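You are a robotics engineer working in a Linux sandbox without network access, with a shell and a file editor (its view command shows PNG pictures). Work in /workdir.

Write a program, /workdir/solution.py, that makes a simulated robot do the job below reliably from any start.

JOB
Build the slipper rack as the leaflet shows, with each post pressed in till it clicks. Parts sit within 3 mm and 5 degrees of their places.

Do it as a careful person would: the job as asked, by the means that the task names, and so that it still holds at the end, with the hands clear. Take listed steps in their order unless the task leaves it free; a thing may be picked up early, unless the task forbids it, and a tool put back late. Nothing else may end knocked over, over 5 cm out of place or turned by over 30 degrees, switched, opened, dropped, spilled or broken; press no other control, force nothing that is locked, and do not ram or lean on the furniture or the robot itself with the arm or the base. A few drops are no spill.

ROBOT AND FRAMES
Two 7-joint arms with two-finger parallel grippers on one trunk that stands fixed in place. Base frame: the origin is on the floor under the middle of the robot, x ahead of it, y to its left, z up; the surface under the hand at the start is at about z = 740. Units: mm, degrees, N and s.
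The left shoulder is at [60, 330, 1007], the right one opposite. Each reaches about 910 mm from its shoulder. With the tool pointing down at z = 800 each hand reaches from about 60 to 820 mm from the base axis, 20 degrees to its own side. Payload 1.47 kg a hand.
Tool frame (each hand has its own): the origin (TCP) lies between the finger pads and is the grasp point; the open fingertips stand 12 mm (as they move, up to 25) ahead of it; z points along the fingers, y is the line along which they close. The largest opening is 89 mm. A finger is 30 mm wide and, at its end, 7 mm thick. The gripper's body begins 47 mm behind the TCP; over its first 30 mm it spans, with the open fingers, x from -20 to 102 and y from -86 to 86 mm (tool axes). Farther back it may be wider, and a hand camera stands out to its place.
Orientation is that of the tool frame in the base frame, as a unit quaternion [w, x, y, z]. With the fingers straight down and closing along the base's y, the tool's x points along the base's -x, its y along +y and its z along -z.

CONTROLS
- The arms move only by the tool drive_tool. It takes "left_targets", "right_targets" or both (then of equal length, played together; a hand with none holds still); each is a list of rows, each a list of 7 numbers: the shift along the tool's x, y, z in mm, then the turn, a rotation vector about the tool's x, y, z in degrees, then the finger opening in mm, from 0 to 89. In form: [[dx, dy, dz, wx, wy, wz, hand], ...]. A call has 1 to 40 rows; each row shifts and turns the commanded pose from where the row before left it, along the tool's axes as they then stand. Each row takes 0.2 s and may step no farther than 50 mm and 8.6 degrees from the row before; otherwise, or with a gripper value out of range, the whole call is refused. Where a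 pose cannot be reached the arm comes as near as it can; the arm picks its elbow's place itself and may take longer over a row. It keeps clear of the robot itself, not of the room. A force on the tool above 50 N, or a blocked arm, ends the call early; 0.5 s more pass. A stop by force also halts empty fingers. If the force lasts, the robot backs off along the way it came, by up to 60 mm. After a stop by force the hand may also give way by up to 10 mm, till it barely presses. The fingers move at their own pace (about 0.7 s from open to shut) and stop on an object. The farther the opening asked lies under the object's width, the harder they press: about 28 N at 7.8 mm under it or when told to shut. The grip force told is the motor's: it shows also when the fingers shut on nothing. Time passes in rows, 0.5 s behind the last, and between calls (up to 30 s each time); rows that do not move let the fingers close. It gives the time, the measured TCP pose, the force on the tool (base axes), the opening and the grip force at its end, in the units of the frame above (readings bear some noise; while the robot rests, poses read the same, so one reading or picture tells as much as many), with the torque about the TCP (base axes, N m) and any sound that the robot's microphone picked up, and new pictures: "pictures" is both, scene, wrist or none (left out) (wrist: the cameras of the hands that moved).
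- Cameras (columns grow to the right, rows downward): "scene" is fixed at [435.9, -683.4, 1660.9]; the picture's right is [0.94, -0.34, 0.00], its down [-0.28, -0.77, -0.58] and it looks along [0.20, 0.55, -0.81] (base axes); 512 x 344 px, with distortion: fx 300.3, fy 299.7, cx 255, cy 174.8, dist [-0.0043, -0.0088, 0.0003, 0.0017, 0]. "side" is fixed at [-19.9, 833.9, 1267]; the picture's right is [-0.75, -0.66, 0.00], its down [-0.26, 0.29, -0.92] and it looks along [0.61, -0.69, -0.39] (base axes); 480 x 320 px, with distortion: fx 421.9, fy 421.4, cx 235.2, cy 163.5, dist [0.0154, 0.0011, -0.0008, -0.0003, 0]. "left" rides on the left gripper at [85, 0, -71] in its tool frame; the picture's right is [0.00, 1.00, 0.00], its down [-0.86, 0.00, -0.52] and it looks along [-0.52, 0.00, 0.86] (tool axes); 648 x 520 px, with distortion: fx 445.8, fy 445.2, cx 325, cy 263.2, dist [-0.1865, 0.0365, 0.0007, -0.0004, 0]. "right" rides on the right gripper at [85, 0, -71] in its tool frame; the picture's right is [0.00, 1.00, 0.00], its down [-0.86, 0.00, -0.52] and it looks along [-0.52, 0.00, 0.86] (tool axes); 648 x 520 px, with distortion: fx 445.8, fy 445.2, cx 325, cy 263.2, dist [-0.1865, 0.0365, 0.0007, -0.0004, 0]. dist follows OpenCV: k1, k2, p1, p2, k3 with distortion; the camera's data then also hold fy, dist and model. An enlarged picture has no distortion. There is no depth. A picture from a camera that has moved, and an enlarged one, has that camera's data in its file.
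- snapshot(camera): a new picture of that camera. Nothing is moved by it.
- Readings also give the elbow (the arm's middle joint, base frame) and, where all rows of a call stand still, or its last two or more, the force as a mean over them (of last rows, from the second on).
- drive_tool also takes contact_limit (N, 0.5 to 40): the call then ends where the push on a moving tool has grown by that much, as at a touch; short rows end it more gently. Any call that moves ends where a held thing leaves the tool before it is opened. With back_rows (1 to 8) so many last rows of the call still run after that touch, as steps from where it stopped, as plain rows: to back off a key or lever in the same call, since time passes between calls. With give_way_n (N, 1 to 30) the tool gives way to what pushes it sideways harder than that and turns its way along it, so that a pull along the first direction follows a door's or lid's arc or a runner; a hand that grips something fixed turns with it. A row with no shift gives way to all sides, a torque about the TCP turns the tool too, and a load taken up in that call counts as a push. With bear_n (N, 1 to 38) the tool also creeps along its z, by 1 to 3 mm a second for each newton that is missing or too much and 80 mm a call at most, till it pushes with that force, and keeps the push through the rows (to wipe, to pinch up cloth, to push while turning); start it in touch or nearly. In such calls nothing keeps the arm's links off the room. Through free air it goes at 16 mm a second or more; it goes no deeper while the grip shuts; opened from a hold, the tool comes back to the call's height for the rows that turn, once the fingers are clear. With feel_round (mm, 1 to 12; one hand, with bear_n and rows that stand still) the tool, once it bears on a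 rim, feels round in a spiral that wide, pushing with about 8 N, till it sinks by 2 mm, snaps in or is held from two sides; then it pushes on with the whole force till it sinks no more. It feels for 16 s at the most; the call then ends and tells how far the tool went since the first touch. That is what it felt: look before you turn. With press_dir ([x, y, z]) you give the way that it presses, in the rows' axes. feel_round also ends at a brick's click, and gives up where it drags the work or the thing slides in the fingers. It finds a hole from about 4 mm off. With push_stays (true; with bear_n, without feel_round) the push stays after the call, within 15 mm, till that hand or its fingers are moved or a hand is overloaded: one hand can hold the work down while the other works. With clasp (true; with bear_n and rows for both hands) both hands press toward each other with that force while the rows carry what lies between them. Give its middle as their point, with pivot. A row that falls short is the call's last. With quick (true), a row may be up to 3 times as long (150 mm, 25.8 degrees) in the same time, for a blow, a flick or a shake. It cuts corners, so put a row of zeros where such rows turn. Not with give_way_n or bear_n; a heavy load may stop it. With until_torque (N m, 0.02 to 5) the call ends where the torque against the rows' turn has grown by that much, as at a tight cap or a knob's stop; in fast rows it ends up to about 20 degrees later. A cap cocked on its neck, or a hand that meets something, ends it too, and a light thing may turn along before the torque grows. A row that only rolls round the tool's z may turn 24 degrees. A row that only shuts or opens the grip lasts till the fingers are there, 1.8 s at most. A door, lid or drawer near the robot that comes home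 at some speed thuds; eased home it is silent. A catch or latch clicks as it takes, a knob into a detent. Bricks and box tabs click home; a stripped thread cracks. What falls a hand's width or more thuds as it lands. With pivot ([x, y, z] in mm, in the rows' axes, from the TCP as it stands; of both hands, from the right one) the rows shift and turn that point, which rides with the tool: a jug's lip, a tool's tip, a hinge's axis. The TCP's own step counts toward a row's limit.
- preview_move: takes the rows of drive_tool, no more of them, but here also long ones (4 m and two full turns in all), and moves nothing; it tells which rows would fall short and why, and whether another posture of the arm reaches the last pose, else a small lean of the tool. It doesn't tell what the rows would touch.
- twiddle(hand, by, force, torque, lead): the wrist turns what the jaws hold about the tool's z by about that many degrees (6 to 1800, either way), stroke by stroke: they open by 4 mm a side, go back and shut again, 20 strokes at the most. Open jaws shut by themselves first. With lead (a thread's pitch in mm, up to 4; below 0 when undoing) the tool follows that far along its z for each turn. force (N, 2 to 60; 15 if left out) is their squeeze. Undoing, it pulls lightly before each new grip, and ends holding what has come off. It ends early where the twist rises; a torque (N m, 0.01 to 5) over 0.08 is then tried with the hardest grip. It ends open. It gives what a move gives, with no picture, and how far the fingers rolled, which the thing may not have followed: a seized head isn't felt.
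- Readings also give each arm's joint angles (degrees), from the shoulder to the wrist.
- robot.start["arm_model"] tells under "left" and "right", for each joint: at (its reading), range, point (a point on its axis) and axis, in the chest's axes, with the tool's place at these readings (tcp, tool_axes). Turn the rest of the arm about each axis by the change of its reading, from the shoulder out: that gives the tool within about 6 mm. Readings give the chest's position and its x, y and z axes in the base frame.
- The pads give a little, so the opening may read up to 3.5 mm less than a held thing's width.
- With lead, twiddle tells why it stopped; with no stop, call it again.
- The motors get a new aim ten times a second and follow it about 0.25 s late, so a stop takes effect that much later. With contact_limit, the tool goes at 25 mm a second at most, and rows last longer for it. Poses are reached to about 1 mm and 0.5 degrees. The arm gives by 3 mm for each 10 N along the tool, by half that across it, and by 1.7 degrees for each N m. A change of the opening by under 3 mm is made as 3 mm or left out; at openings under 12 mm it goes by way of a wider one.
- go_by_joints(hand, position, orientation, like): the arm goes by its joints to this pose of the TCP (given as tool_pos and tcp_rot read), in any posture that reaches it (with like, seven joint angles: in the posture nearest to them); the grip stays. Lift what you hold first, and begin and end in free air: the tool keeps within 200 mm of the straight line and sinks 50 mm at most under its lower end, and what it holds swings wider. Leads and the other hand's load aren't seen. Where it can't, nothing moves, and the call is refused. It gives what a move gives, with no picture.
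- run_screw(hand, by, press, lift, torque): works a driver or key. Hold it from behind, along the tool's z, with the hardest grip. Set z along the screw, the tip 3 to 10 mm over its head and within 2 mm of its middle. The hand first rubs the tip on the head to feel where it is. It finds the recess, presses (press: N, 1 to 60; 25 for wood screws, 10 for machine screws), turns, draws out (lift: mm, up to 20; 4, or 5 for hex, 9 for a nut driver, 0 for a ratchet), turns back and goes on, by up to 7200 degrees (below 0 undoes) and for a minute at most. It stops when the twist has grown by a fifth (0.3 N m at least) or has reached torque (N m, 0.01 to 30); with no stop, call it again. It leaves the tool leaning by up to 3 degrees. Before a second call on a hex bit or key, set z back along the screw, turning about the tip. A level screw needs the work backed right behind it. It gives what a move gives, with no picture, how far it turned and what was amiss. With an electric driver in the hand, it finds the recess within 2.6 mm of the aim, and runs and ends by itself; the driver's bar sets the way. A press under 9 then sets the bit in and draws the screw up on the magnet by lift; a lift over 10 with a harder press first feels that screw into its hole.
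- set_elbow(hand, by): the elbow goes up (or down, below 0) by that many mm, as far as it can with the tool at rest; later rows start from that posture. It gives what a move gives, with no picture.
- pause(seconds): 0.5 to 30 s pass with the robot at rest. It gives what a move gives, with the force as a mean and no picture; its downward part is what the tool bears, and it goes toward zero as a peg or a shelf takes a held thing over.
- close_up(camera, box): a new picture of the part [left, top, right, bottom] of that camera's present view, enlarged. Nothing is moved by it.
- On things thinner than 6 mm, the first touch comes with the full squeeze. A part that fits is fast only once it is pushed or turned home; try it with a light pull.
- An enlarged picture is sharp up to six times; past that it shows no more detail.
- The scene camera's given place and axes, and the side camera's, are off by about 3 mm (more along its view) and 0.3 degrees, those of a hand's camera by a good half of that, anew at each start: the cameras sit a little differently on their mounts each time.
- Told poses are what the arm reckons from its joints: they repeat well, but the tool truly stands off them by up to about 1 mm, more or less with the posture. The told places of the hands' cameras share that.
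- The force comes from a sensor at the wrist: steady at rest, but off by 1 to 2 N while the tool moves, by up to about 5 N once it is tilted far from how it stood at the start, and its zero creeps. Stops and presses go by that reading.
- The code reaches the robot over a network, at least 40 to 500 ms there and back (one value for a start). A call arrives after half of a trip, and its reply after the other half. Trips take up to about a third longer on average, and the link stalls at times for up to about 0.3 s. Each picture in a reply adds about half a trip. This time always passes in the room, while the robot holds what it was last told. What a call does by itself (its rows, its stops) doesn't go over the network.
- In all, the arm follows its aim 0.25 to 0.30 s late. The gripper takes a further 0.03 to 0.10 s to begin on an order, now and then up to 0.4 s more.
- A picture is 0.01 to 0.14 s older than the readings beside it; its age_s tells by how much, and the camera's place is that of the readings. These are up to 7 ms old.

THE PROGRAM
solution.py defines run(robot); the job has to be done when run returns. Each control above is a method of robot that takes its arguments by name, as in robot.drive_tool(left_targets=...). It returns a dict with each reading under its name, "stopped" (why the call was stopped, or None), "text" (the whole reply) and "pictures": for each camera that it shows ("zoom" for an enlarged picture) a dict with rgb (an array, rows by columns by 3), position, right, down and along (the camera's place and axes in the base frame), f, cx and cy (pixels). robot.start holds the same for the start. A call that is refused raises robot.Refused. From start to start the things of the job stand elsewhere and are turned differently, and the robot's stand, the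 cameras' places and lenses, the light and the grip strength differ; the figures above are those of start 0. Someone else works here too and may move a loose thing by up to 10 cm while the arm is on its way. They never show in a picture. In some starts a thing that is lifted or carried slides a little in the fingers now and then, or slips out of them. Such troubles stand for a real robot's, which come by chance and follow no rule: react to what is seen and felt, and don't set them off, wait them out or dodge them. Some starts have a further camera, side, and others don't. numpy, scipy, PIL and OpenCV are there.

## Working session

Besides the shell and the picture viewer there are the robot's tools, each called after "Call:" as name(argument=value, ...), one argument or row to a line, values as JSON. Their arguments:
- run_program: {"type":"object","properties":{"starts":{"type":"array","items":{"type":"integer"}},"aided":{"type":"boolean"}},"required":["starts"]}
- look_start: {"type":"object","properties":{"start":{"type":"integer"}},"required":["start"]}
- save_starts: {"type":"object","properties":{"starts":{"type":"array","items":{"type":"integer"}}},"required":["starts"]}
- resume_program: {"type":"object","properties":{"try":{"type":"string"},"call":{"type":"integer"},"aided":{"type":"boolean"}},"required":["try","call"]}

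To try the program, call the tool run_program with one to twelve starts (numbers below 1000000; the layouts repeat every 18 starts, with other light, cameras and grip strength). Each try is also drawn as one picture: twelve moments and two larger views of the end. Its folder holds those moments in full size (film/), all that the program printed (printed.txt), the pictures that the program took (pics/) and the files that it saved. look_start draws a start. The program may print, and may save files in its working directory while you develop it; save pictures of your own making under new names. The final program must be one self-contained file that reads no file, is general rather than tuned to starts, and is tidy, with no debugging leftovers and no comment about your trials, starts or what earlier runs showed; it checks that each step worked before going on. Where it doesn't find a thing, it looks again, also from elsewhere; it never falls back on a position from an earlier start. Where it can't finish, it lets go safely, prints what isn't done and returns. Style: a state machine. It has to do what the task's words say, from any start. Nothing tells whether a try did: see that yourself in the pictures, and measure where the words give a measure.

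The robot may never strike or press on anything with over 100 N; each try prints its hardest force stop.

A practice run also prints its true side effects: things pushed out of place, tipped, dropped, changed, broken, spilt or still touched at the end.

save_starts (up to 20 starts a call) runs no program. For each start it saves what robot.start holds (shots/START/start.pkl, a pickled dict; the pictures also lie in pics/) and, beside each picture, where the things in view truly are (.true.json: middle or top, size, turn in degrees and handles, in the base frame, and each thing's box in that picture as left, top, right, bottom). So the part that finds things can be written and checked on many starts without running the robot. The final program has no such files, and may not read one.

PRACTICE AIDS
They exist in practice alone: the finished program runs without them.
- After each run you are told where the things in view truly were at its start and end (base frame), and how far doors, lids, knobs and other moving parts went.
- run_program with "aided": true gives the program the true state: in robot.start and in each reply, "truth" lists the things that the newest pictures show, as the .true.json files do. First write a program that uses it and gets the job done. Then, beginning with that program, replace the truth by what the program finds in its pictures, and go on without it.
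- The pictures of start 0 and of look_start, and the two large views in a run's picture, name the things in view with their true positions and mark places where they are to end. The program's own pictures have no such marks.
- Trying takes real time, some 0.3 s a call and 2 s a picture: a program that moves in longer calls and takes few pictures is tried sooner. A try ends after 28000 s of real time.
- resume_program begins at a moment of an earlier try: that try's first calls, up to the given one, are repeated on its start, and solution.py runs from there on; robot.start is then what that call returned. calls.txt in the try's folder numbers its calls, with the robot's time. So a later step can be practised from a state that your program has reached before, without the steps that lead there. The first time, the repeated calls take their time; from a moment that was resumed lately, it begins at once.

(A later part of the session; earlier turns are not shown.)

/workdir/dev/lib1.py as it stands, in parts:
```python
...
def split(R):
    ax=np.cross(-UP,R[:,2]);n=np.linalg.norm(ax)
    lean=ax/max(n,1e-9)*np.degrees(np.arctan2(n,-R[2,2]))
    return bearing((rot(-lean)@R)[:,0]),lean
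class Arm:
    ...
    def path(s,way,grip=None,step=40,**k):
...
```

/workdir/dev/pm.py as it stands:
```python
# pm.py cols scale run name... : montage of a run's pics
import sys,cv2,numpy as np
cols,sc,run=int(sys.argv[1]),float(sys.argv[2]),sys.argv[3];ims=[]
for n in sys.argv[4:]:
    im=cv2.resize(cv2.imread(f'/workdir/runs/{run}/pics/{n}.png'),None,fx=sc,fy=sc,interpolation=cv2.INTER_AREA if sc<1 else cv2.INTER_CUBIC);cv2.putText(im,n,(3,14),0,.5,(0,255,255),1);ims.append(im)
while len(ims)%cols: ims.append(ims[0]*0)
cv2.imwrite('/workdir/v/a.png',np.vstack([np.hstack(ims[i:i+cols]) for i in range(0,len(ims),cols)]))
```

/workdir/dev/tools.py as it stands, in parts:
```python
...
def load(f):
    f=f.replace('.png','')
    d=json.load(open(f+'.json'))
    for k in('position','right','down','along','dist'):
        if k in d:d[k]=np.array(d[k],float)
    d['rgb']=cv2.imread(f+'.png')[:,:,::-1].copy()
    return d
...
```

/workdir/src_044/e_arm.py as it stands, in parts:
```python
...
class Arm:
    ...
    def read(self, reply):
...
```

View /workdir/v/a.png

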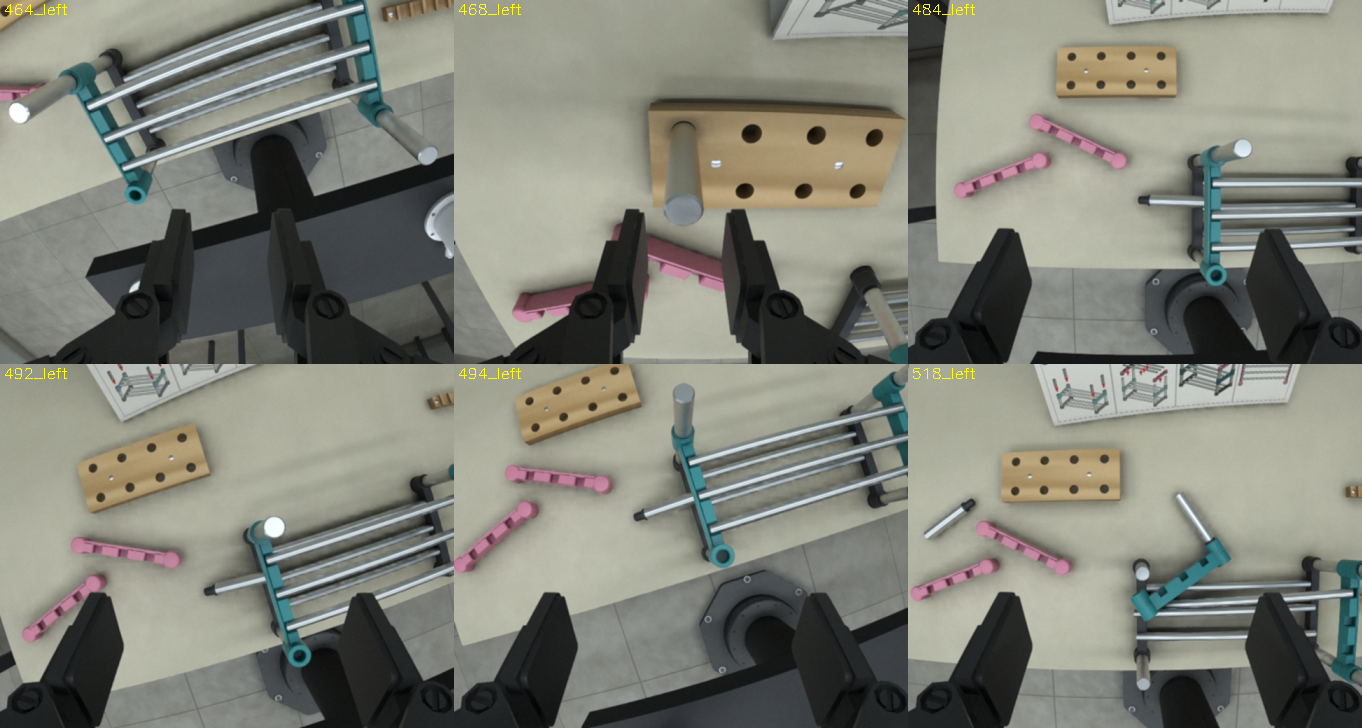

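```bash
cd /workdir; cat src/b_parts.py | sed -n 1,118p; sed -n 1,121p src/d_finding.py; cat dev/st.py dev/drop.py
```

```text
# ---------------------------------------------------------------------------------------------
# The parts. A part's z points up as it stands in the rack, and its x runs along its length.
# ---------------------------------------------------------------------------------------------

TABLE_Z = 740.0
HALF_LENGTH, HALF_WIDTH = 150.0, 75.0       # from the rack's middle to its posts
BOSS_RADIUS = 13.5
BASE_HEIGHT, BASE_ROD_HEIGHT = 26.0, 15.0
POST_LENGTH, PEG_LENGTH, CAP_RADIUS = 112.0, 17.0, 8.6
TEAL_HEIGHT, BAR_HEIGHT = 42.0, 28.0
POST_IN_SIDE = 20.0                         # how deep a post's top sits in a side piece
ROD_HALF, ROD_RADIUS = 154.0, 6.5
SHINE_RADIUS = 3.8                          # a rod's flanks mirror the table, so only this much of it stands out
SHINE_LIFT = 3.5                            # how far over the axis of a lying rod or post its shine seems to be
ROD_IN_SIDE = 23.5                          # height of a rod's axis over a side piece's underside
NOTCHES = (-42.0, 0.0, 42.0)
SIGNS = (-1, 1)


def upright(x, y, low, high, radius, colour):
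    return Cylinder((x, y, low), (x, y, high), radius, colour)


def side_piece(colour, boss):
    """Its origin is under its middle, and its notches open towards +y. A boss is a list of heights and radii."""
    blocks = [(-64, -49.2), (-34.8, -7.2), (7.2, 34.8), (49.2, 64)]
    return Shape(colour, [upright(s * HALF_WIDTH, 0, 0, *size, colour) for s in SIGNS for size in boss]
                 + [Box((-64, 64), (-8.5, -4.8), (5, BAR_HEIGHT), colour),
                    Box((-64, 64), (-8.5, 8.5), (5, ROD_IN_SIDE - ROD_RADIUS), colour)]
                 + [Box(xs, (-8.5, 8.5), (5, BAR_HEIGHT), colour) for xs in blocks])


CORNERS = [(sx * HALF_LENGTH, sy * HALF_WIDTH) for sx in SIGNS for sy in SIGNS]
BASE = Shape("base", [upright(x, y, 0, BASE_HEIGHT, BOSS_RADIUS, "black") for x, y in CORNERS]
             + [upright(x, y, 0, 8, 14.5, "black") for x, y in CORNERS]
             + [Box((s * HALF_LENGTH - 8, s * HALF_LENGTH + 8), (-64, 64), (6, 24), "black") for s in SIGNS]
             + [Cylinder((-142, y, BASE_ROD_HEIGHT), (142, y, BASE_ROD_HEIGHT), ROD_RADIUS, None) for y in NOTCHES])
POST = Shape("post", [upright(0, 0, 0, 2, 5.5, "black"),
                      upright(0, 0, 2, PEG_LENGTH, 7.0, "black"),
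                      upright(0, 0, PEG_LENGTH, PEG_LENGTH + 4, 9.5, "black"),
                      upright(0, 0, PEG_LENGTH + 4, POST_LENGTH - 1.2, 9.5, "steel"),
                      upright(0, 0, POST_LENGTH - 0.1, POST_LENGTH, CAP_RADIUS, "cap")])
POST_SHINE = Shape("post", [*POST.solids[:3], upright(0, 0, PEG_LENGTH + 4, POST_LENGTH - 1.2, 5.5, "steel")])
POST_ENDS = Shape("post", [upright(0, 0, PEG_LENGTH + 4, PEG_LENGTH + 5, 9.5, "bright"),
                           upright(0, 0, PEG_LENGTH + 5, POST_LENGTH - 1.2, 9.5, "steel"), POST.solids[-1]])
ROD = Shape("rod", [Cylinder((-ROD_HALF, 0, 0), (ROD_HALF, 0, 0), ROD_RADIUS)])
ROD_SHINE = Shape("rod", [Cylinder((-ROD_HALF, 0, 0), (ROD_HALF, 0, 0), SHINE_RADIUS, "steel")])
TEAL = side_piece("teal", [(TEAL_HEIGHT, BOSS_RADIUS)])
PINK = side_piece("pink", [(BAR_HEIGHT - 4, BOSS_RADIUS), (BAR_HEIGHT - 1, BOSS_RADIUS - 1.5)])
SIDE_PIECES = (TEAL, PINK)

HOLDER = Shape("holder", [Box((-100, 100), (-42, 42), (0, 22), "wood")])
HOLDER_SLOTS = [(x, y, 3.0) for x in (-75, -25, 25, 75) for y in (-25, 25)]
CRADLE = Shape("cradle", [Box((s * 100 - 11, s * 100 + 11), (-126, 126), (0, 23)) for s in SIGNS])
CRADLE_SLOTS = [(0.0, y, 22.0) for y in (-100, -60, -20, 20, 60, 100)]
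ROD_ROW = Shape("rods", [Cylinder((-ROD_HALF, y, z), (ROD_HALF, y, z), SHINE_RADIUS, "steel")
                         for _, y, z in CRADLE_SLOTS])

# For each part: its shape as it stands out when it lies on the table, and its main colour.
LOOKS = {POST: (POST_SHINE, "steel"), ROD: (ROD_SHINE, "steel"), TEAL: (TEAL, "teal"), PINK: (PINK, "pink")}
# For each part: the point that the fingers close on, how far before it the TCP stands, and its width there.
GRIPS = {BASE: ((0, 0, BASE_ROD_HEIGHT), 13, 13), POST: ((0, 0, POST_LENGTH - 22), 9, 19), ROD: ((0, 0, 0), 8, 13),
         TEAL: ((0, 0, 16), 12, 17), PINK: ((0, 0, 16), 12, 17)}
TOPS = {POST: POST_LENGTH, ROD: ROD_RADIUS, TEAL: BAR_HEIGHT, PINK: BAR_HEIGHT}
DEPTHS = {POST: PEG_LENGTH, ROD: BAR_HEIGHT - ROD_IN_SIDE + ROD_RADIUS, TEAL: POST_IN_SIDE, PINK: POST_IN_SIDE}


def long_axis(part):
    return part.pose.R[:, 2 if part.shape is POST else 0]


def middle_of(shape):
    looks, colour = LOOKS[shape]
    return np.mean([solid.pose.p for solid in looks.solids if solid.colour == colour], axis=0)


def lying(shape, frame):
    """The pose of a part that is turned so and rests on a level top, with its middle over the origin."""
    return Pose(frame @ middle_of(shape) * (-1, -1, 0) - (shape.skin @ frame[2]).min() * Z, frame)


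def ways_to_lie(shape):
    if shape is POST:
        return [lying(POST, turn(yaw * Z) @ turn(90 * Y)) for yaw in (0, 180)]
    return [lying(shape, turn(roll * X)) for roll in ((0,) if shape is ROD else (0, 180, 90, -90))]


def roll_of(piece):
    """How far a side piece is rolled about its length from standing, to the nearest quarter turn."""
    return 90 * round(bearing(piece.pose.R[2, :0:-1]) / 90)


def has_fallen(part):
    """Whether a part has to be set upright before it can be built in."""
    if part.shape is POST:
        return part.pose.R[2, 2] < 0.8
    return part.shape in SIDE_PIECES and roll_of(part) != 0


def tier(socket_top, side):
    """Three of the leaflet's steps: posts, side pieces and rods, each with its place in the base's frame."""
    foot = socket_top - PEG_LENGTH
    deck = foot + POST_LENGTH - POST_IN_SIDE
    return [[Body(POST, Pose((x, y, foot))) for x, y in CORNERS],
            [Body(side, level((s * HALF_LENGTH, 0, deck), s * 90)) for s in SIGNS],
            [Body(ROD, Pose((0, y, deck + ROD_IN_SIDE))) for y in NOTCHES]]


LOWER_TIER = tier(BASE_HEIGHT, TEAL)
STEPS = LOWER_TIER + tier(LOWER_TIER[1][0].pose.p[2] + TEAL_HEIGHT, PINK)
PLACES = [place for step in STEPS for place in step]


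def fingertip_reach(opening):
    """How far the fingertips stand ahead of the TCP."""
    return np.sqrt(55.0 ** 2 - (opening / 2 - 8.2) ** 2) - 29.6


# ---------------------------------------------------------------------------------------------
# Finding things on the table
# ---------------------------------------------------------------------------------------------

CELL = 2.0
MAP_X, MAP_Y = np.arange(260, 1100, CELL), np.arange(-720, 880, CELL)
MAP_CORNER = np.array([MAP_X[0], MAP_Y[0]])
FLAT = (6, 6, 0, 0, 0, 3)       # spreads for a thing that rests on the table
NOTCHED = 0.1                   # the least notch contrast of a side piece that stands


def disc(radius):
    size = 2 * int(radius / CELL) + 1
    return cv2.getStructuringElement(cv2.MORPH_ELLIPSE, (size, size))


def opened(mask, radius):
    return cv2.morphologyEx(mask.astype(np.uint8), cv2.MORPH_OPEN, disc(radius)) > 0


def largest_patch(mask):
    count, labels, stats, _ = cv2.connectedComponentsWithStats(mask.astype(np.uint8))
    if count < 2:
        return np.zeros(mask.shape, bool)
    return labels == 1 + np.argmax(stats[1:, cv2.CC_STAT_AREA])


def cells_of(points):
    return (points[..., 1::-1] - MAP_CORNER[::-1]) / CELL


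def footprint(bodies, margin):
    mask = np.zeros((len(MAP_X), len(MAP_Y)), np.uint8)
    for body in bodies:
        cv2.fillConvexPoly(mask, cv2.convexHull(cells_of(body.skin()).round().astype(np.int32)), 1)
    return cv2.dilate(mask, disc(margin)) > 0


def room_in(mask):
    """For each cell, how far the mask reaches around it."""
    return cv2.distanceTransform(mask.astype(np.uint8), cv2.DIST_L2, 5) * CELL


class TopView:
    """Views laid onto a level plane at some height over the table, as if seen from straight above."""

    def __init__(self, views, height):
        points = grid(MAP_X, MAP_Y, [TABLE_Z + height])
        total, weights = np.zeros((len(points), 3), np.float32), np.zeros(len(points), np.float32)
        for view in views:
            pixels = view.project(points)
            steepness = unit(view.camera.p - points)[:, 2]
            weight = (view.shows(pixels) * steepness ** 30).astype(np.float32)
            total += sample(view.image, pixels) * weight[:, None]
            weights += weight
        size = (len(MAP_X), len(MAP_Y))
        self.seen = (weights > 1e-12).reshape(size)
        self.image = (total / np.maximum(weights, 1e-12)[:, None]).reshape(*size, 3)

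    def coloured(self, colour):
        return self.seen & has_colour(self.image, colour)

    def bare(self):
        """Where the table top itself shows."""
        image = np.log(cv2.blur(self.image, (3, 3)) + 1e-3)
        tint = length(image[..., [0, 2]] - image[..., 1:2])
        even = cv2.morphologyEx(image[..., 1], cv2.MORPH_GRADIENT, disc(4)) < 0.12
        return largest_patch(opened((tint < 0.09) & (image[..., 1] > -0.4) & even, 6))

    def table(self):
        """The table top, with what stands on it."""
        bare, hull = self.bare().astype(np.uint8), np.zeros(self.seen.shape, np.uint8)
        if bare.any():
            cv2.fillConvexPoly(hull, cv2.convexHull(cv2.findNonZero(bare)), 1)
        hull = cv2.dilate(hull, disc(6)) > 0
        return hull & self.short_of_edge(hull, 180) & self.short_of_edge(hull, 90)

    def short_of_edge(self, hull, heading):
        """The cells short of the first long, straight edge towards a heading; the floor may look like the table."""
        image = np.log(cv2.blur(self.image, (3, 3)) + 0.05)
        step = length(cv2.morphologyEx(image, cv2.MORPH_GRADIENT, disc(2))) > 0.06
        cells = (cv2.dilate(hull.astype(np.uint8), disc(14)) > 0) & (room_in(self.seen) > 8)
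        if not (hull.any() and cells.any()):
            return hull
        points = grid(MAP_X, MAP_Y, [0]).reshape(*hull.shape, 3)
        points -= points[hull].mean(0)
        edges = []
        for slant in np.arange(-6, 6.1, 0.5):
            lines = np.maximum(0, points[cells] @ direction(heading + slant) / CELL).astype(int)
            stepped, counts = np.bincount(lines, step[cells]), np.bincount(lines)
            shares = stepped / np.maximum(counts, 200)
            edges += [(line * CELL, shares[line], slant) for line in np.flatnonzero(shares > 0.8) if line * CELL > 150]
        if not edges:
            return hull
        first = min(edges)[0]
        distance, _, slant = max((edge for edge in edges if edge[0] < first + 10), key=lambda edge: edge[1])
        return points @ direction(heading + slant) < distance

    def matches(self, body, colour, within, count, least):
        """Turned and shifted copies of a body at the origin that cover its colour best, the best first."""
        solids = [solid for solid in body.shape.solids if solid.colour == colour]
        skin = body.pose @ np.vstack([solid.skin(9.0) for solid in solids])
        half = int(length(skin[:, :2]).max() / CELL) + 8
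        steps = np.arange(-half, half + 1) * CELL
        points = body.pose.inverse() @ grid(steps, steps, [skin[:, 2].mean()])
        distance = np.min([solid.distance(points) for solid in solids], axis=0).reshape(len(steps), -1)
        inside, ring = distance < 0, (distance > 5) & (distance < 13)
        template = (inside / inside.sum() - ring / ring.sum()).astype(np.float32)
        mask = (self.coloured(colour) & within).astype(np.float32)
        yaws = np.arange(0, 180, 3.0)
        scores = np.array([cv2.filter2D(mask, -1, cv2.warpAffine(
            template, cv2.getRotationMatrix2D((half, half), yaw, 1), template.shape), borderType=cv2.BORDER_CONSTANT)
            for yaw in yaws])
        best, found = scores.max(0), []
        while len(found) < count and best.max() > least:
            row, column = np.unravel_index(best.argmax(), best.shape)
            place = level((MAP_X[row], MAP_Y[column], 0), yaws[scores[:, row, column].argmax()])
            found.append(body.moved(place))
            best[footprint(found[-1:], 14)] = 0
        return found

from off import *
import io,zlib,sol
def names():
    d={k:v for k,v in vars(sol).items() if isinstance(v,Shape)}
    d.update({'P%d'%i:p for i,p in enumerate(PLACES)});d['robot']=None;return d
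def states(run): return pickle.load(open(f'/workdir/runs/{run}/states.pkl','rb'))
def builder(data):
    d=names()
    class U(pickle.Unpickler):
        def persistent_load(_,k): return d[k] if k in d else getattr(sol,k[1:])
    return U(io.BytesIO(zlib.decompress(data))).load()
# ---- forced drops ----
import random
_D={'rng':None,'left':0,'count':None,'held':False}
_P={'pink':0.45,'teal':0.25,'rod':0.15,'post':0.1,'base':0.2}
_call=Arm.call
def call(self,steps,**o):
    if _D['rng'] is None:
        _D['rng']=random.Random(str(self.robot.start['pictures']['scene']['position']) if self.robot.start.get('pictures') else 1);_D['left']=3
    r=_D['rng']
    if _S['state']=='grasp' and self.held and not _D['held']:
        _D['count']=r.randint(2,25) if _D['left'] and r.random()<_P[self.held.shape.name] else None
    if _S['state']=='grasp': _D['held']=bool(self.held)
    if self.held and _D['count'] is not None and not o.get('contact_limit') and not o.get('bear_n'):
        if _D['count']<len(steps):
            k=min(_D['count'],36);_D['count']=None;_D['left']-=1
            rows=[[*map(float,s),0.0] for s in steps[:k+2]]+[[0.0]*7]*2
            rows=[list(x) for x in rows]
            for x in rows[k:k+3]: x[6]=self.opening+10
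            log('   DROP',self.held.shape.name,'in',_S['state'])
            held,self.held=self.held,None
            self.order(self.robot.drive_tool,**{self.side+'_targets':rows})
            self.held=held
            return self.order(self.robot.drive_tool,**{self.side+'_targets':[[0.0]*7]})
        _D['count']-=len(steps)
    return _call(self,steps,**o)
Arm.call=call
```

```bash
cd /workdir && python - <<'E'
import json,glob,os
for s,k in((150,24),(151,90),(159,100)):
  print(s)
  for f in sorted(f for f in glob.glob(f'/workdir/runs/044_start{s}/pics/*.json') if not os.path.basename(f).startswith('000'))[:k]:
    d=json.load(open(f));print(os.path.basename(f)[:5],*[round(x) for x in d['position']],end='; ')
  print()
E
sed -n 40,130p src/a_geometry.py
```

```text
150
007_r 609 -419 1262; 011_r 610 -139 1261; 019_l 581 170 1259; 023_l 570 530 1259; 025_l 801 420 1199; 029_l 447 -13 913; 031_l 443 -14 914; 041_l 501 378 987; 052_l 581 -155 1088; 060_l 412 -165 1062; 070_l 353 -95 1059; 073_l 590 -87 982; 076_l 541 148 1061; 078_l 468 10 1040; 081_l 468 10 1220; 087_r 544 -123 1062; 089_r 587 109 981; 092_r 349 110 1060; 095_r 469 11 1041; 101_r 468 11 1222; 106_r 540 -329 1260; 110_r 540 -49 1261; 115_l 511 260 1260; 118_l 501 618 1259; 
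151
006_r 610 -420 1260; 010_r 608 -140 1260; 014_l 580 171 1261; 017_l 571 531 1260; 021_l 801 420 1199; 025_l 533 -49 1089; 037_r 540 -331 1260; 040_r 540 -50 1260; 045_l 512 260 1259; 050_l 500 620 1259; 054_l 731 510 1199; 058_l 540 -53 1088; 071_r 669 -510 1240; 073_r 670 -230 1240; 080_l 641 81 1239; 083_l 632 440 1240; 087_l 861 331 1178; 091_l 545 -55 1088; 098_l 461 -93 1062; 106_l 420 -39 1061; 109_l 653 8 981; 112_l 566 229 1061; 115_l 516 83 1040; 117_l 517 80 1220; 123_r 598 -50 1062; 125_r 632 186 982; 128_r 394 177 1060; 130_r 516 82 1041; 132_r 516 83 1220; 136_r 670 -510 1241; 138_r 669 -229 1240; 143_l 641 80 1238; 146_l 631 440 1239; 148_l 860 330 1181; 151_l 586 35 1084; 154_l 782 532 966; 162_l 644 -142 951; 177_l 566 14 1131; 180_l 782 481 969; 186_l 464 -157 952; 200_l 542 78 1141; 204_l 814 513 980; 211_l 666 250 966; 228_l 600 63 1130; 231_l 781 432 968; 242_r 539 -330 1260; 244_r 541 -51 1261; 247_l 510 259 1260; 250_l 500 620 1259; 252_l 730 511 1200; 254_l 909 296 1069; 256_l 894 191 1068; 262_r 671 -510 1240; 264_r 670 -231 1241; 268_l 641 81 1240; 271_l 632 440 1239; 274_l 860 332 1180; 277_l 899 194 1068; 279_l 906 307 1069; 284_r 610 -420 1261; 287_r 610 -140 1260; 291_l 582 171 1260; 294_l 570 530 1259; 297_l 801 421 1200; 299_l 911 305 1069; 302_l 901 191 1069; 306_r 539 -330 1261; 309_r 541 -50 1260; 314_l 510 261 1260; 317_l 500 620 1260; 319_l 730 510 1199; 321_l 911 293 1069; 323_l 896 189 1069; 330_r 670 -511 1240; 332_r 670 -230 1240; 335_l 640 80 1239; 338_l 632 440 1239; 341_l 860 330 1180; 343_l 896 184 1068; 346_l 896 304 1068; 350_r 610 -420 1261; 353_r 610 -140 1260; 357_l 581 170 1260; 359_l 572 531 1260; 362_l 800 421 1199; 366_l 910 305 1068; 368_l 899 192 1069; 373_r 541 -330 1260; 375_r 540 -50 1261; 378_l 511 261 1261;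 
159
006_r 610 -421 1260; 010_r 610 -139 1260; 016_l 580 170 1260; 019_l 571 531 1259; 023_l 801 420 1199; 027_l 741 147 1088; 037_l 462 -124 1063; 047_l 413 -65 1061; 050_l 648 -31 982; 053_l 574 195 1061; 057_l 517 50 1039; 061_l 517 50 1219; 065_r 593 -84 1062; 068_r 636 149 981; 070_r 398 150 1061; 074_r 516 50 1041; 077_r 516 50 1220; 082_r 609 -420 1261; 084_r 610 -141 1261; 090_l 581 169 1259; 093_l 571 530 1259; 097_l 802 421 1200; 100_l 587 1 1083; 102_l 781 380 967; 110_l 643 -176 952; 127_l 566 -19 1130; 129_l 782 430 968; 140_r 539 -330 1260; 143_r 539 -50 1261; 147_l 511 259 1259; 149_l 502 620 1260; 152_l 731 510 1200; 159_l 746 -188 1018; 161_l 712 -90 1018; 165_l 581 -4 1130; 168_l 807 270 967; 175_l 486 -181 952; 190_l 712 -92 1018; 192_l 746 -188 1018; 195_l 596 22 1131; 198_l 807 421 968; 205_l 683 204 952; 219_l 713 -92 1017; 222_l 747 -188 1018; 225_l 540 40 1140; 228_l 815 278 980; 235_l 518 201 965; 251_l 602 52 1131; 254_l 540 242 914; 260_l 604 -54 974; 274_l 602 52 1140; 276_l 456 295 914; 283_l 602 158 976; 301_r 515 137 1142; 303_r 532 -192 919; 310_r 557 -43 1021; 324_r 514 135 1143; 327_r 531 -232 919; 334_r 514 -42 1020; 347_r 512 137 1142; 350_r 531 -273 918; 357_r 473 -44 1021; 373_l 711 -91 1010; 375_l 743 -189 1011; 377_l 536 34 1152; 379_l 832 270 980; 390_r 540 -330 1260; 392_r 540 -49 1260; 395_l 512 259 1260; 397_l 499 620 1259; 399_l 731 511 1199; 403_l 750 -190 1009; 405_l 712 -90 1009; 407_l 756 -7 1009; 410_l 661 -78 1008; 424_l 712 -91 1010; 426_l 746 -189 1010; 429_l 617 552 1009; 431_l 504 508 1009; 460_l 624 -169 1082; 474_l 713 -92 1040; 477_l 746 -189 1010; 481_l 534 30 1198; 484_l 825 400 980; 491_l 464 -174 1082; 505_l 714 -91 1055; 509_l 748 -188 1011; 511_l 542 40 1200; 514_l 831 421 980; 520_l 668 209 1081; 535_l 711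 -90 1040; 537_l 748 -191 1010; 546_r 539 -330 1261; 548_r 541 -51 1259; 551_l 511 260 1259; 555_l 501 620 1259; 558_l 730 510 1199; 561_l 772 -155 1009; 563_l 756 -67 1008; 572_r 670 -510 1240; 


def direction(angle):
    angle = np.radians(angle)
    return np.stack([np.cos(angle), np.sin(angle), 0 * angle], -1)


def bearing(vector):
    return np.degrees(np.arctan2(vector[1], vector[0]))


def length(vector):
    return np.linalg.norm(vector, axis=-1)


def unit(vector):
    return vector / np.maximum(length(vector), 1e-9)[..., None]


def angle_between(a, b):
    return np.degrees(np.arctan2(length(np.cross(a, b)), np.dot(a, b)))


def turn_onto(a, b):
    """The smallest turn that lays direction a onto direction b, as a rotation vector."""
    return unit(np.cross(a, b)) * angle_between(a, b)


class Pose:
    """A rigid transform; `pose @ other` chains poses or maps points."""

    def __init__(self, p=(0, 0, 0), R=np.eye(3)):
        self.p, self.R = np.array(p, float), R

    def __matmul__(self, other):
        if isinstance(other, Pose):
            return Pose(self.R @ other.p + self.p, self.R @ other.R)
        return np.asarray(other, float) @ self.R.T + self.p

    def inverse(self):
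        return Pose(-self.R.T @ self.p, self.R.T)

    def shifted(self, shift):
        return Pose(self.p + shift, self.R)

    def changed(self, change):
        """Shifted by change[:3] and turned about its origin by change[3:], in the outer axes."""
        return Pose(self.p + change[:3], turn(change[3:]) @ self.R)

    @property
    def yaw(self):
        return bearing(self.R[:, 0])


def level(p, yaw=0.0):
    return Pose(p, turn(yaw * Z))


def spread(low, high, spacing):
    """Points at the middles of equal stretches of about this spacing."""
    count = max(1, int(round((high - low) / spacing)))
    return low + (np.arange(count) + 0.5) * (high - low) / count


def span(half, spacing):
    return np.linspace(-half, half, int(np.ceil(2 * half / spacing)) + 1)


def grid(*axes):
    return np.stack(np.meshgrid(*axes, indexing="ij"), -1).reshape(-1, len(axes))


def slab(origin, rays, half):
    with np.errstate(divide="ignore", invalid="ignore"):
        a, b = (-half - origin) / rays, (half - origin) / rays
    return np.fmin(a, b), np.fmax(a, b)


class Box:
    def __init__(self, xs, ys, zs, colour=None):
        bounds = np.array([xs, ys, zs], float)
        self.pose, self.half = Pose(bounds.mean(1)), np.ptp(bounds, axis=1) / 2
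        self.colour = colour

    def distance(self, points):
        over = np.abs(points - self.pose.p) - self.half
        return length(np.maximum(over, 0)) + np.minimum(over.max(-1), 0)

    def entry(self, eye, rays):
        """How far each ray goes before it enters the solid; infinite where it misses."""
        near, far = slab(eye - self.pose.p, rays, self.half)
```

```bash
cd /workdir && python dev/pm.py 3 0.66 044_start159 159_left 537_left 563_left 548_right 551_left 558_left && cp v/a.png v/b.png && python dev/pm.py 3 0.66 044_start151 247_left 252_left 254_left 268_left 291_left 244_right
```

```text
(no output)
```

View /workdir/v/b.png

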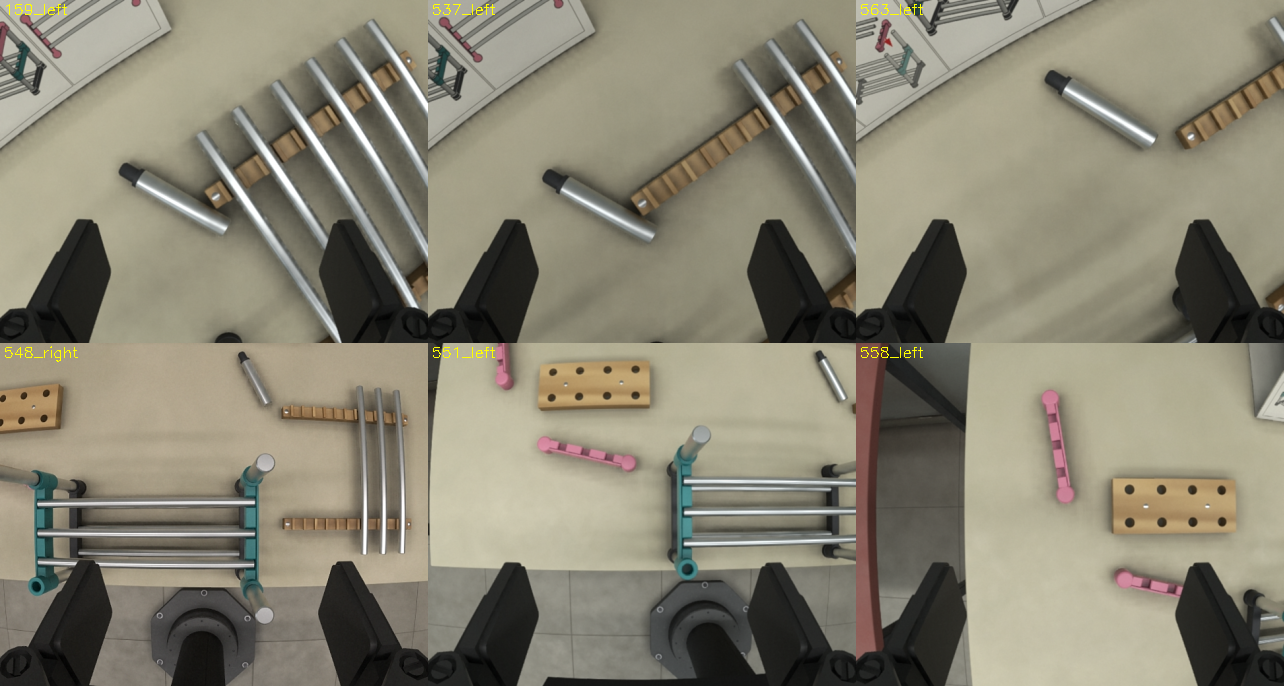

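View /workdir/v/a.png

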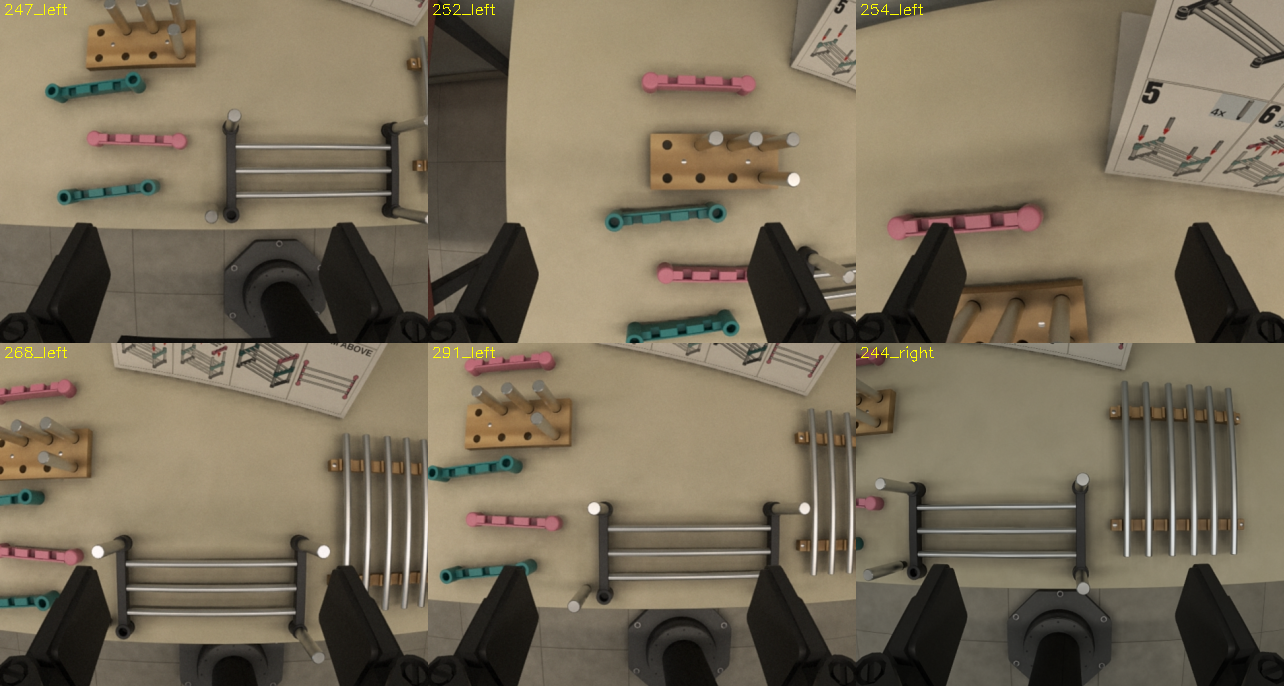

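```bash
cd /workdir && python - <<'E'
import glob,re
for f in sorted(glob.glob('runs/0[234]*_start*/log.txt')):
    L=open(f).read().split('\n')
    if any('DROP' in l for l in L): continue
    for i,l in enumerate(L):
        if l.startswith('> recover') and 'slipped' in l:
            name=l.split('the ')[1].split()[0]
            calls=[x for x in L[:i] if x.strip().startswith('#')][-2:]
            st=[x.split()[1] for x in L[:i] if x.startswith('>')][-1]
            P=[re.search(r'n(\d+) \[(.*?)\]',c).groups() for c in calls]
            nxt=[x for x in L[i:i+90] if 'stray' in x][:1]
            goal=[x for x in L[:i] if x.startswith('> locate')][-1:]
            print(f[5:17],name,st,[round(float(v)) for v in P[0][1].split()],'n'+P[1][0],[round(float(v)) for v in P[1][1].split()],(goal[0].split('->')[1] if goal else ''),re.sub(r'\s+',' ',nxt[0])[6:70] if nxt else '')
E
```

```text
020_start47/ base grasp [553, 56, 769] n6 [554, 56, 810]  [468.  34. 740.] 
020_start54/ base set_down [618, -154, 810] n22 [604, -142, 905]  [516.  66. 740.] 
020_start54/ pink find_rack [600, 418, 808] n35 [600, 418, 925]  [-150.    0.  218.] 
020_start54/ pink grasp [606, 443, 768] n6 [606, 443, 808]  [150.   0. 218.] 
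020_start54/ rod find_rack [624, -493, 810] n30 [601, -376, 1125]  [  0.   42.  241.5] 
035_start102 base grasp [637, 159, 768] n6 [638, 158, 809]  [468. 162. 740.] 
035_start103 teal set_down [433, 159, 809] n34 [638, 529, 916]  [589.2 499.7 740. ]  teal mid [647.7 488.8 757. ] axis [3.1 9.5 0. ] roll 0 notch 0.
035_start103 post align [672, 319, 882] n23 [547, 154, 1023]  [-150.   75.  126.]  post mid [653. 146.3 751.5] axis [ 8.1 -5.8 0.6] roll 0 notch -
035_start103 rod align [573, -315, 810] n23 [540, -198, 1067]  [  0.  -42.  241.5]  rod mid [ 555.3 -229. 759.1] axis [ 7.4 6.6 -0.9] roll 0 notch 
035_start106 pink grasp [660, 295, 768] n6 [660, 294, 808]  [150.   0. 218.]  pink mid [657.5 288.2 754.6] axis [-1.7 9.9 0. ] roll 0 notch 0
038_start120 post align [721, 470, 882] n20 [441, 360, 992]  [150.  75.   9.]  post mid [400.3 350.1 749.5] axis [-9.6 -2.9 0.4] roll 1 notch 
038_start121 teal set_down [436, 159, 808] n34 [439, 166, 916]  [589.2 509.7 740. ]  teal mid [431.8 167.1 753.5] axis [ 1.3 -9.9 -0.1] roll 0 notch
039_start130 post align [722, 271, 884] n21 [644, 122, 1023]  [-150.  -75.  126.]  pink mid [609.1 369. 754.5] axis [-1.5 -9.9 0. ] roll 0 notch 0
039_start133 pink set_down [854, 420, 815] n29 [833, 427, 929]  [599.4 559.7 740. ]  pink mid [801.8 426.3 753.6] axis [ 0.1 10. 0. ] roll 180 notch
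042_start142 post align [766, 219, 882] n21 [704, 97, 1022]  [-150.  -75.  126.]  post mid [813.9 142.1 749.9] axis [10. -0.5 0.5] roll 0 notch 0
042_start144 rod align [625, -376, 810] n20 [583, -305, 948]  [  0.   42.  124.5]  rod mid [ 672.2 -319.9 761.5] axis [10. 0.9 -0.1] roll 0 notch 
042_start146 teal align [606, 621, 808] n29 [529, 409, 930]  [150.  -0. 101.]  teal mid [532.8 429.7 756.8] axis [ -0.4 -10. 0. ] roll 0 notch
```

```bash
cd /workdir && sed -n 130,227p src/a_geometry.py
```

```text
        near, far = slab(eye - self.pose.p, rays, self.half)
        near, far = near.max(1), far.min(1)
        return np.where((near < far) & (far > 0), near, np.inf)

    def edges(self, eye, spacing):
        """Points on the edges, with the edges' directions."""
        points, tangents = [], []
        for axis, half in enumerate(self.half):
            axes = [[-h, h] for h in self.half]
            axes[axis] = spread(-half, half, spacing)
            points.append(grid(*axes))
            tangents.append(np.tile(np.eye(3)[axis], (len(points[-1]), 1)))
        return self.pose @ np.vstack(points), np.vstack(tangents)

    def skin(self, spacing):
        points = grid(*(span(h, spacing) for h in self.half))
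        return self.pose @ points[(np.abs(points) > self.half - 1e-6).any(1)]


class Cylinder:
    def __init__(self, start, end, radius, colour=None):
        start, end = np.array(start, float), np.array(end, float)
        self.pose = Pose((start + end) / 2, turn(turn_onto(Z, end - start)))
        self.half, self.radius, self.colour = length(end - start) / 2, radius, colour

    def distance(self, points):
        local = (points - self.pose.p) @ self.pose.R
        side, end = length(local[..., :2]) - self.radius, np.abs(local[..., 2]) - self.half
        return np.hypot(np.maximum(side, 0), np.maximum(end, 0)) + np.minimum(np.maximum(side, end), 0)

    def entry(self, eye, rays):
        """How far each ray goes before it enters the solid; infinite where it misses."""
        eye, rays = (eye - self.pose.p) @ self.pose.R, rays @ self.pose.R
        a, b = (rays[:, :2] ** 2).sum(1) + 1e-12, rays[:, :2] @ eye[:2]
        square = b * b - a * (eye[:2] @ eye[:2] - self.radius ** 2)
        root = np.sqrt(np.maximum(square, 0))
        near, far = slab(eye[2], rays[:, 2], self.half)
        near, far = np.maximum(near, (-b - root) / a), np.minimum(far, (-b + root) / a)
        return np.where((near < far) & (far > 0), near, np.inf)

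    def edges(self, eye, spacing):
        """Points on the rims and on the flanks as seen from the eye, with their directions."""
        eye = (eye - self.pose.p) @ self.pose.R
        angles = spread(0, 2 * np.pi, spacing / self.radius)
        graze = np.arccos(min(1.0, self.radius / max(length(eye[:2]), 1e-6)))
        rims = grid(angles, [-self.half, self.half])
        flanks = grid(np.arctan2(eye[1], eye[0]) + np.array([-graze, graze]),
                      spread(-self.half, self.half, 2 * spacing))
        round_rims = np.c_[-np.sin(rims[:, 0]), np.cos(rims[:, 0]), np.zeros(len(rims))]
        tangents = np.vstack([round_rims, np.tile(Z, (len(flanks), 1))])
        return self.at(np.vstack([rims, flanks])), tangents @ self.pose.R.T

    def skin(self, spacing):
        return self.at(grid(np.radians(np.arange(0, 360, 45)), span(self.half, spacing)))

    def at(self, angle_and_height):
        angle, height = angle_and_height.T
        return self.pose @ np.c_[self.radius * np.cos(angle), self.radius * np.sin(angle), height]


class Shape:
    """A union of solids, in its own frame."""

    def __init__(self, name, solids):
        self.name, self.solids = name, solids
        self.colours = {solid.colour for solid in solids}
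        self.skin = np.vstack([solid.skin(9.0) for solid in solids])

    def distance(self, points):
        return np.min([solid.distance(points) for solid in self.solids], axis=0)

    def entry(self, eye, rays):
        return np.min([solid.entry(eye, rays) for solid in self.solids], axis=0)


class Body:
    """A shape at a pose."""

    def __init__(self, shape, pose):
        self.shape, self.pose = shape, pose

    def skin(self):
        return self.pose @ self.shape.skin

    def distance(self, points):
        return self.shape.distance(self.pose.inverse() @ points)

    def moved(self, motion):
        return Body(self.shape, motion @ self.pose)

    def entry(self, eye, rays):
        return self.shape.entry(self.pose.inverse() @ eye, rays @ self.pose.R)


def skins(bodies):
    return np.vstack([np.zeros((0, 3)), *(body.skin() for body in bodies)])
```

```bash
cd /workdir && ls && wc -l src/*.py
```

```text
build.py
dev
mont.py
pics
resume.py
runs
shots
solution.py
src
src_020
src_025
src_033
src_034
src_038
src_041
src_044
start0
summ.py
v
  227 src/a_geometry.py
  137 src/b_parts.py
  296 src/c_vision.py
  246 src/d_finding.py
  263 src/e_arm.py
  265 src/f_planning.py
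  637 src/g_builder.py
 2071 total
```

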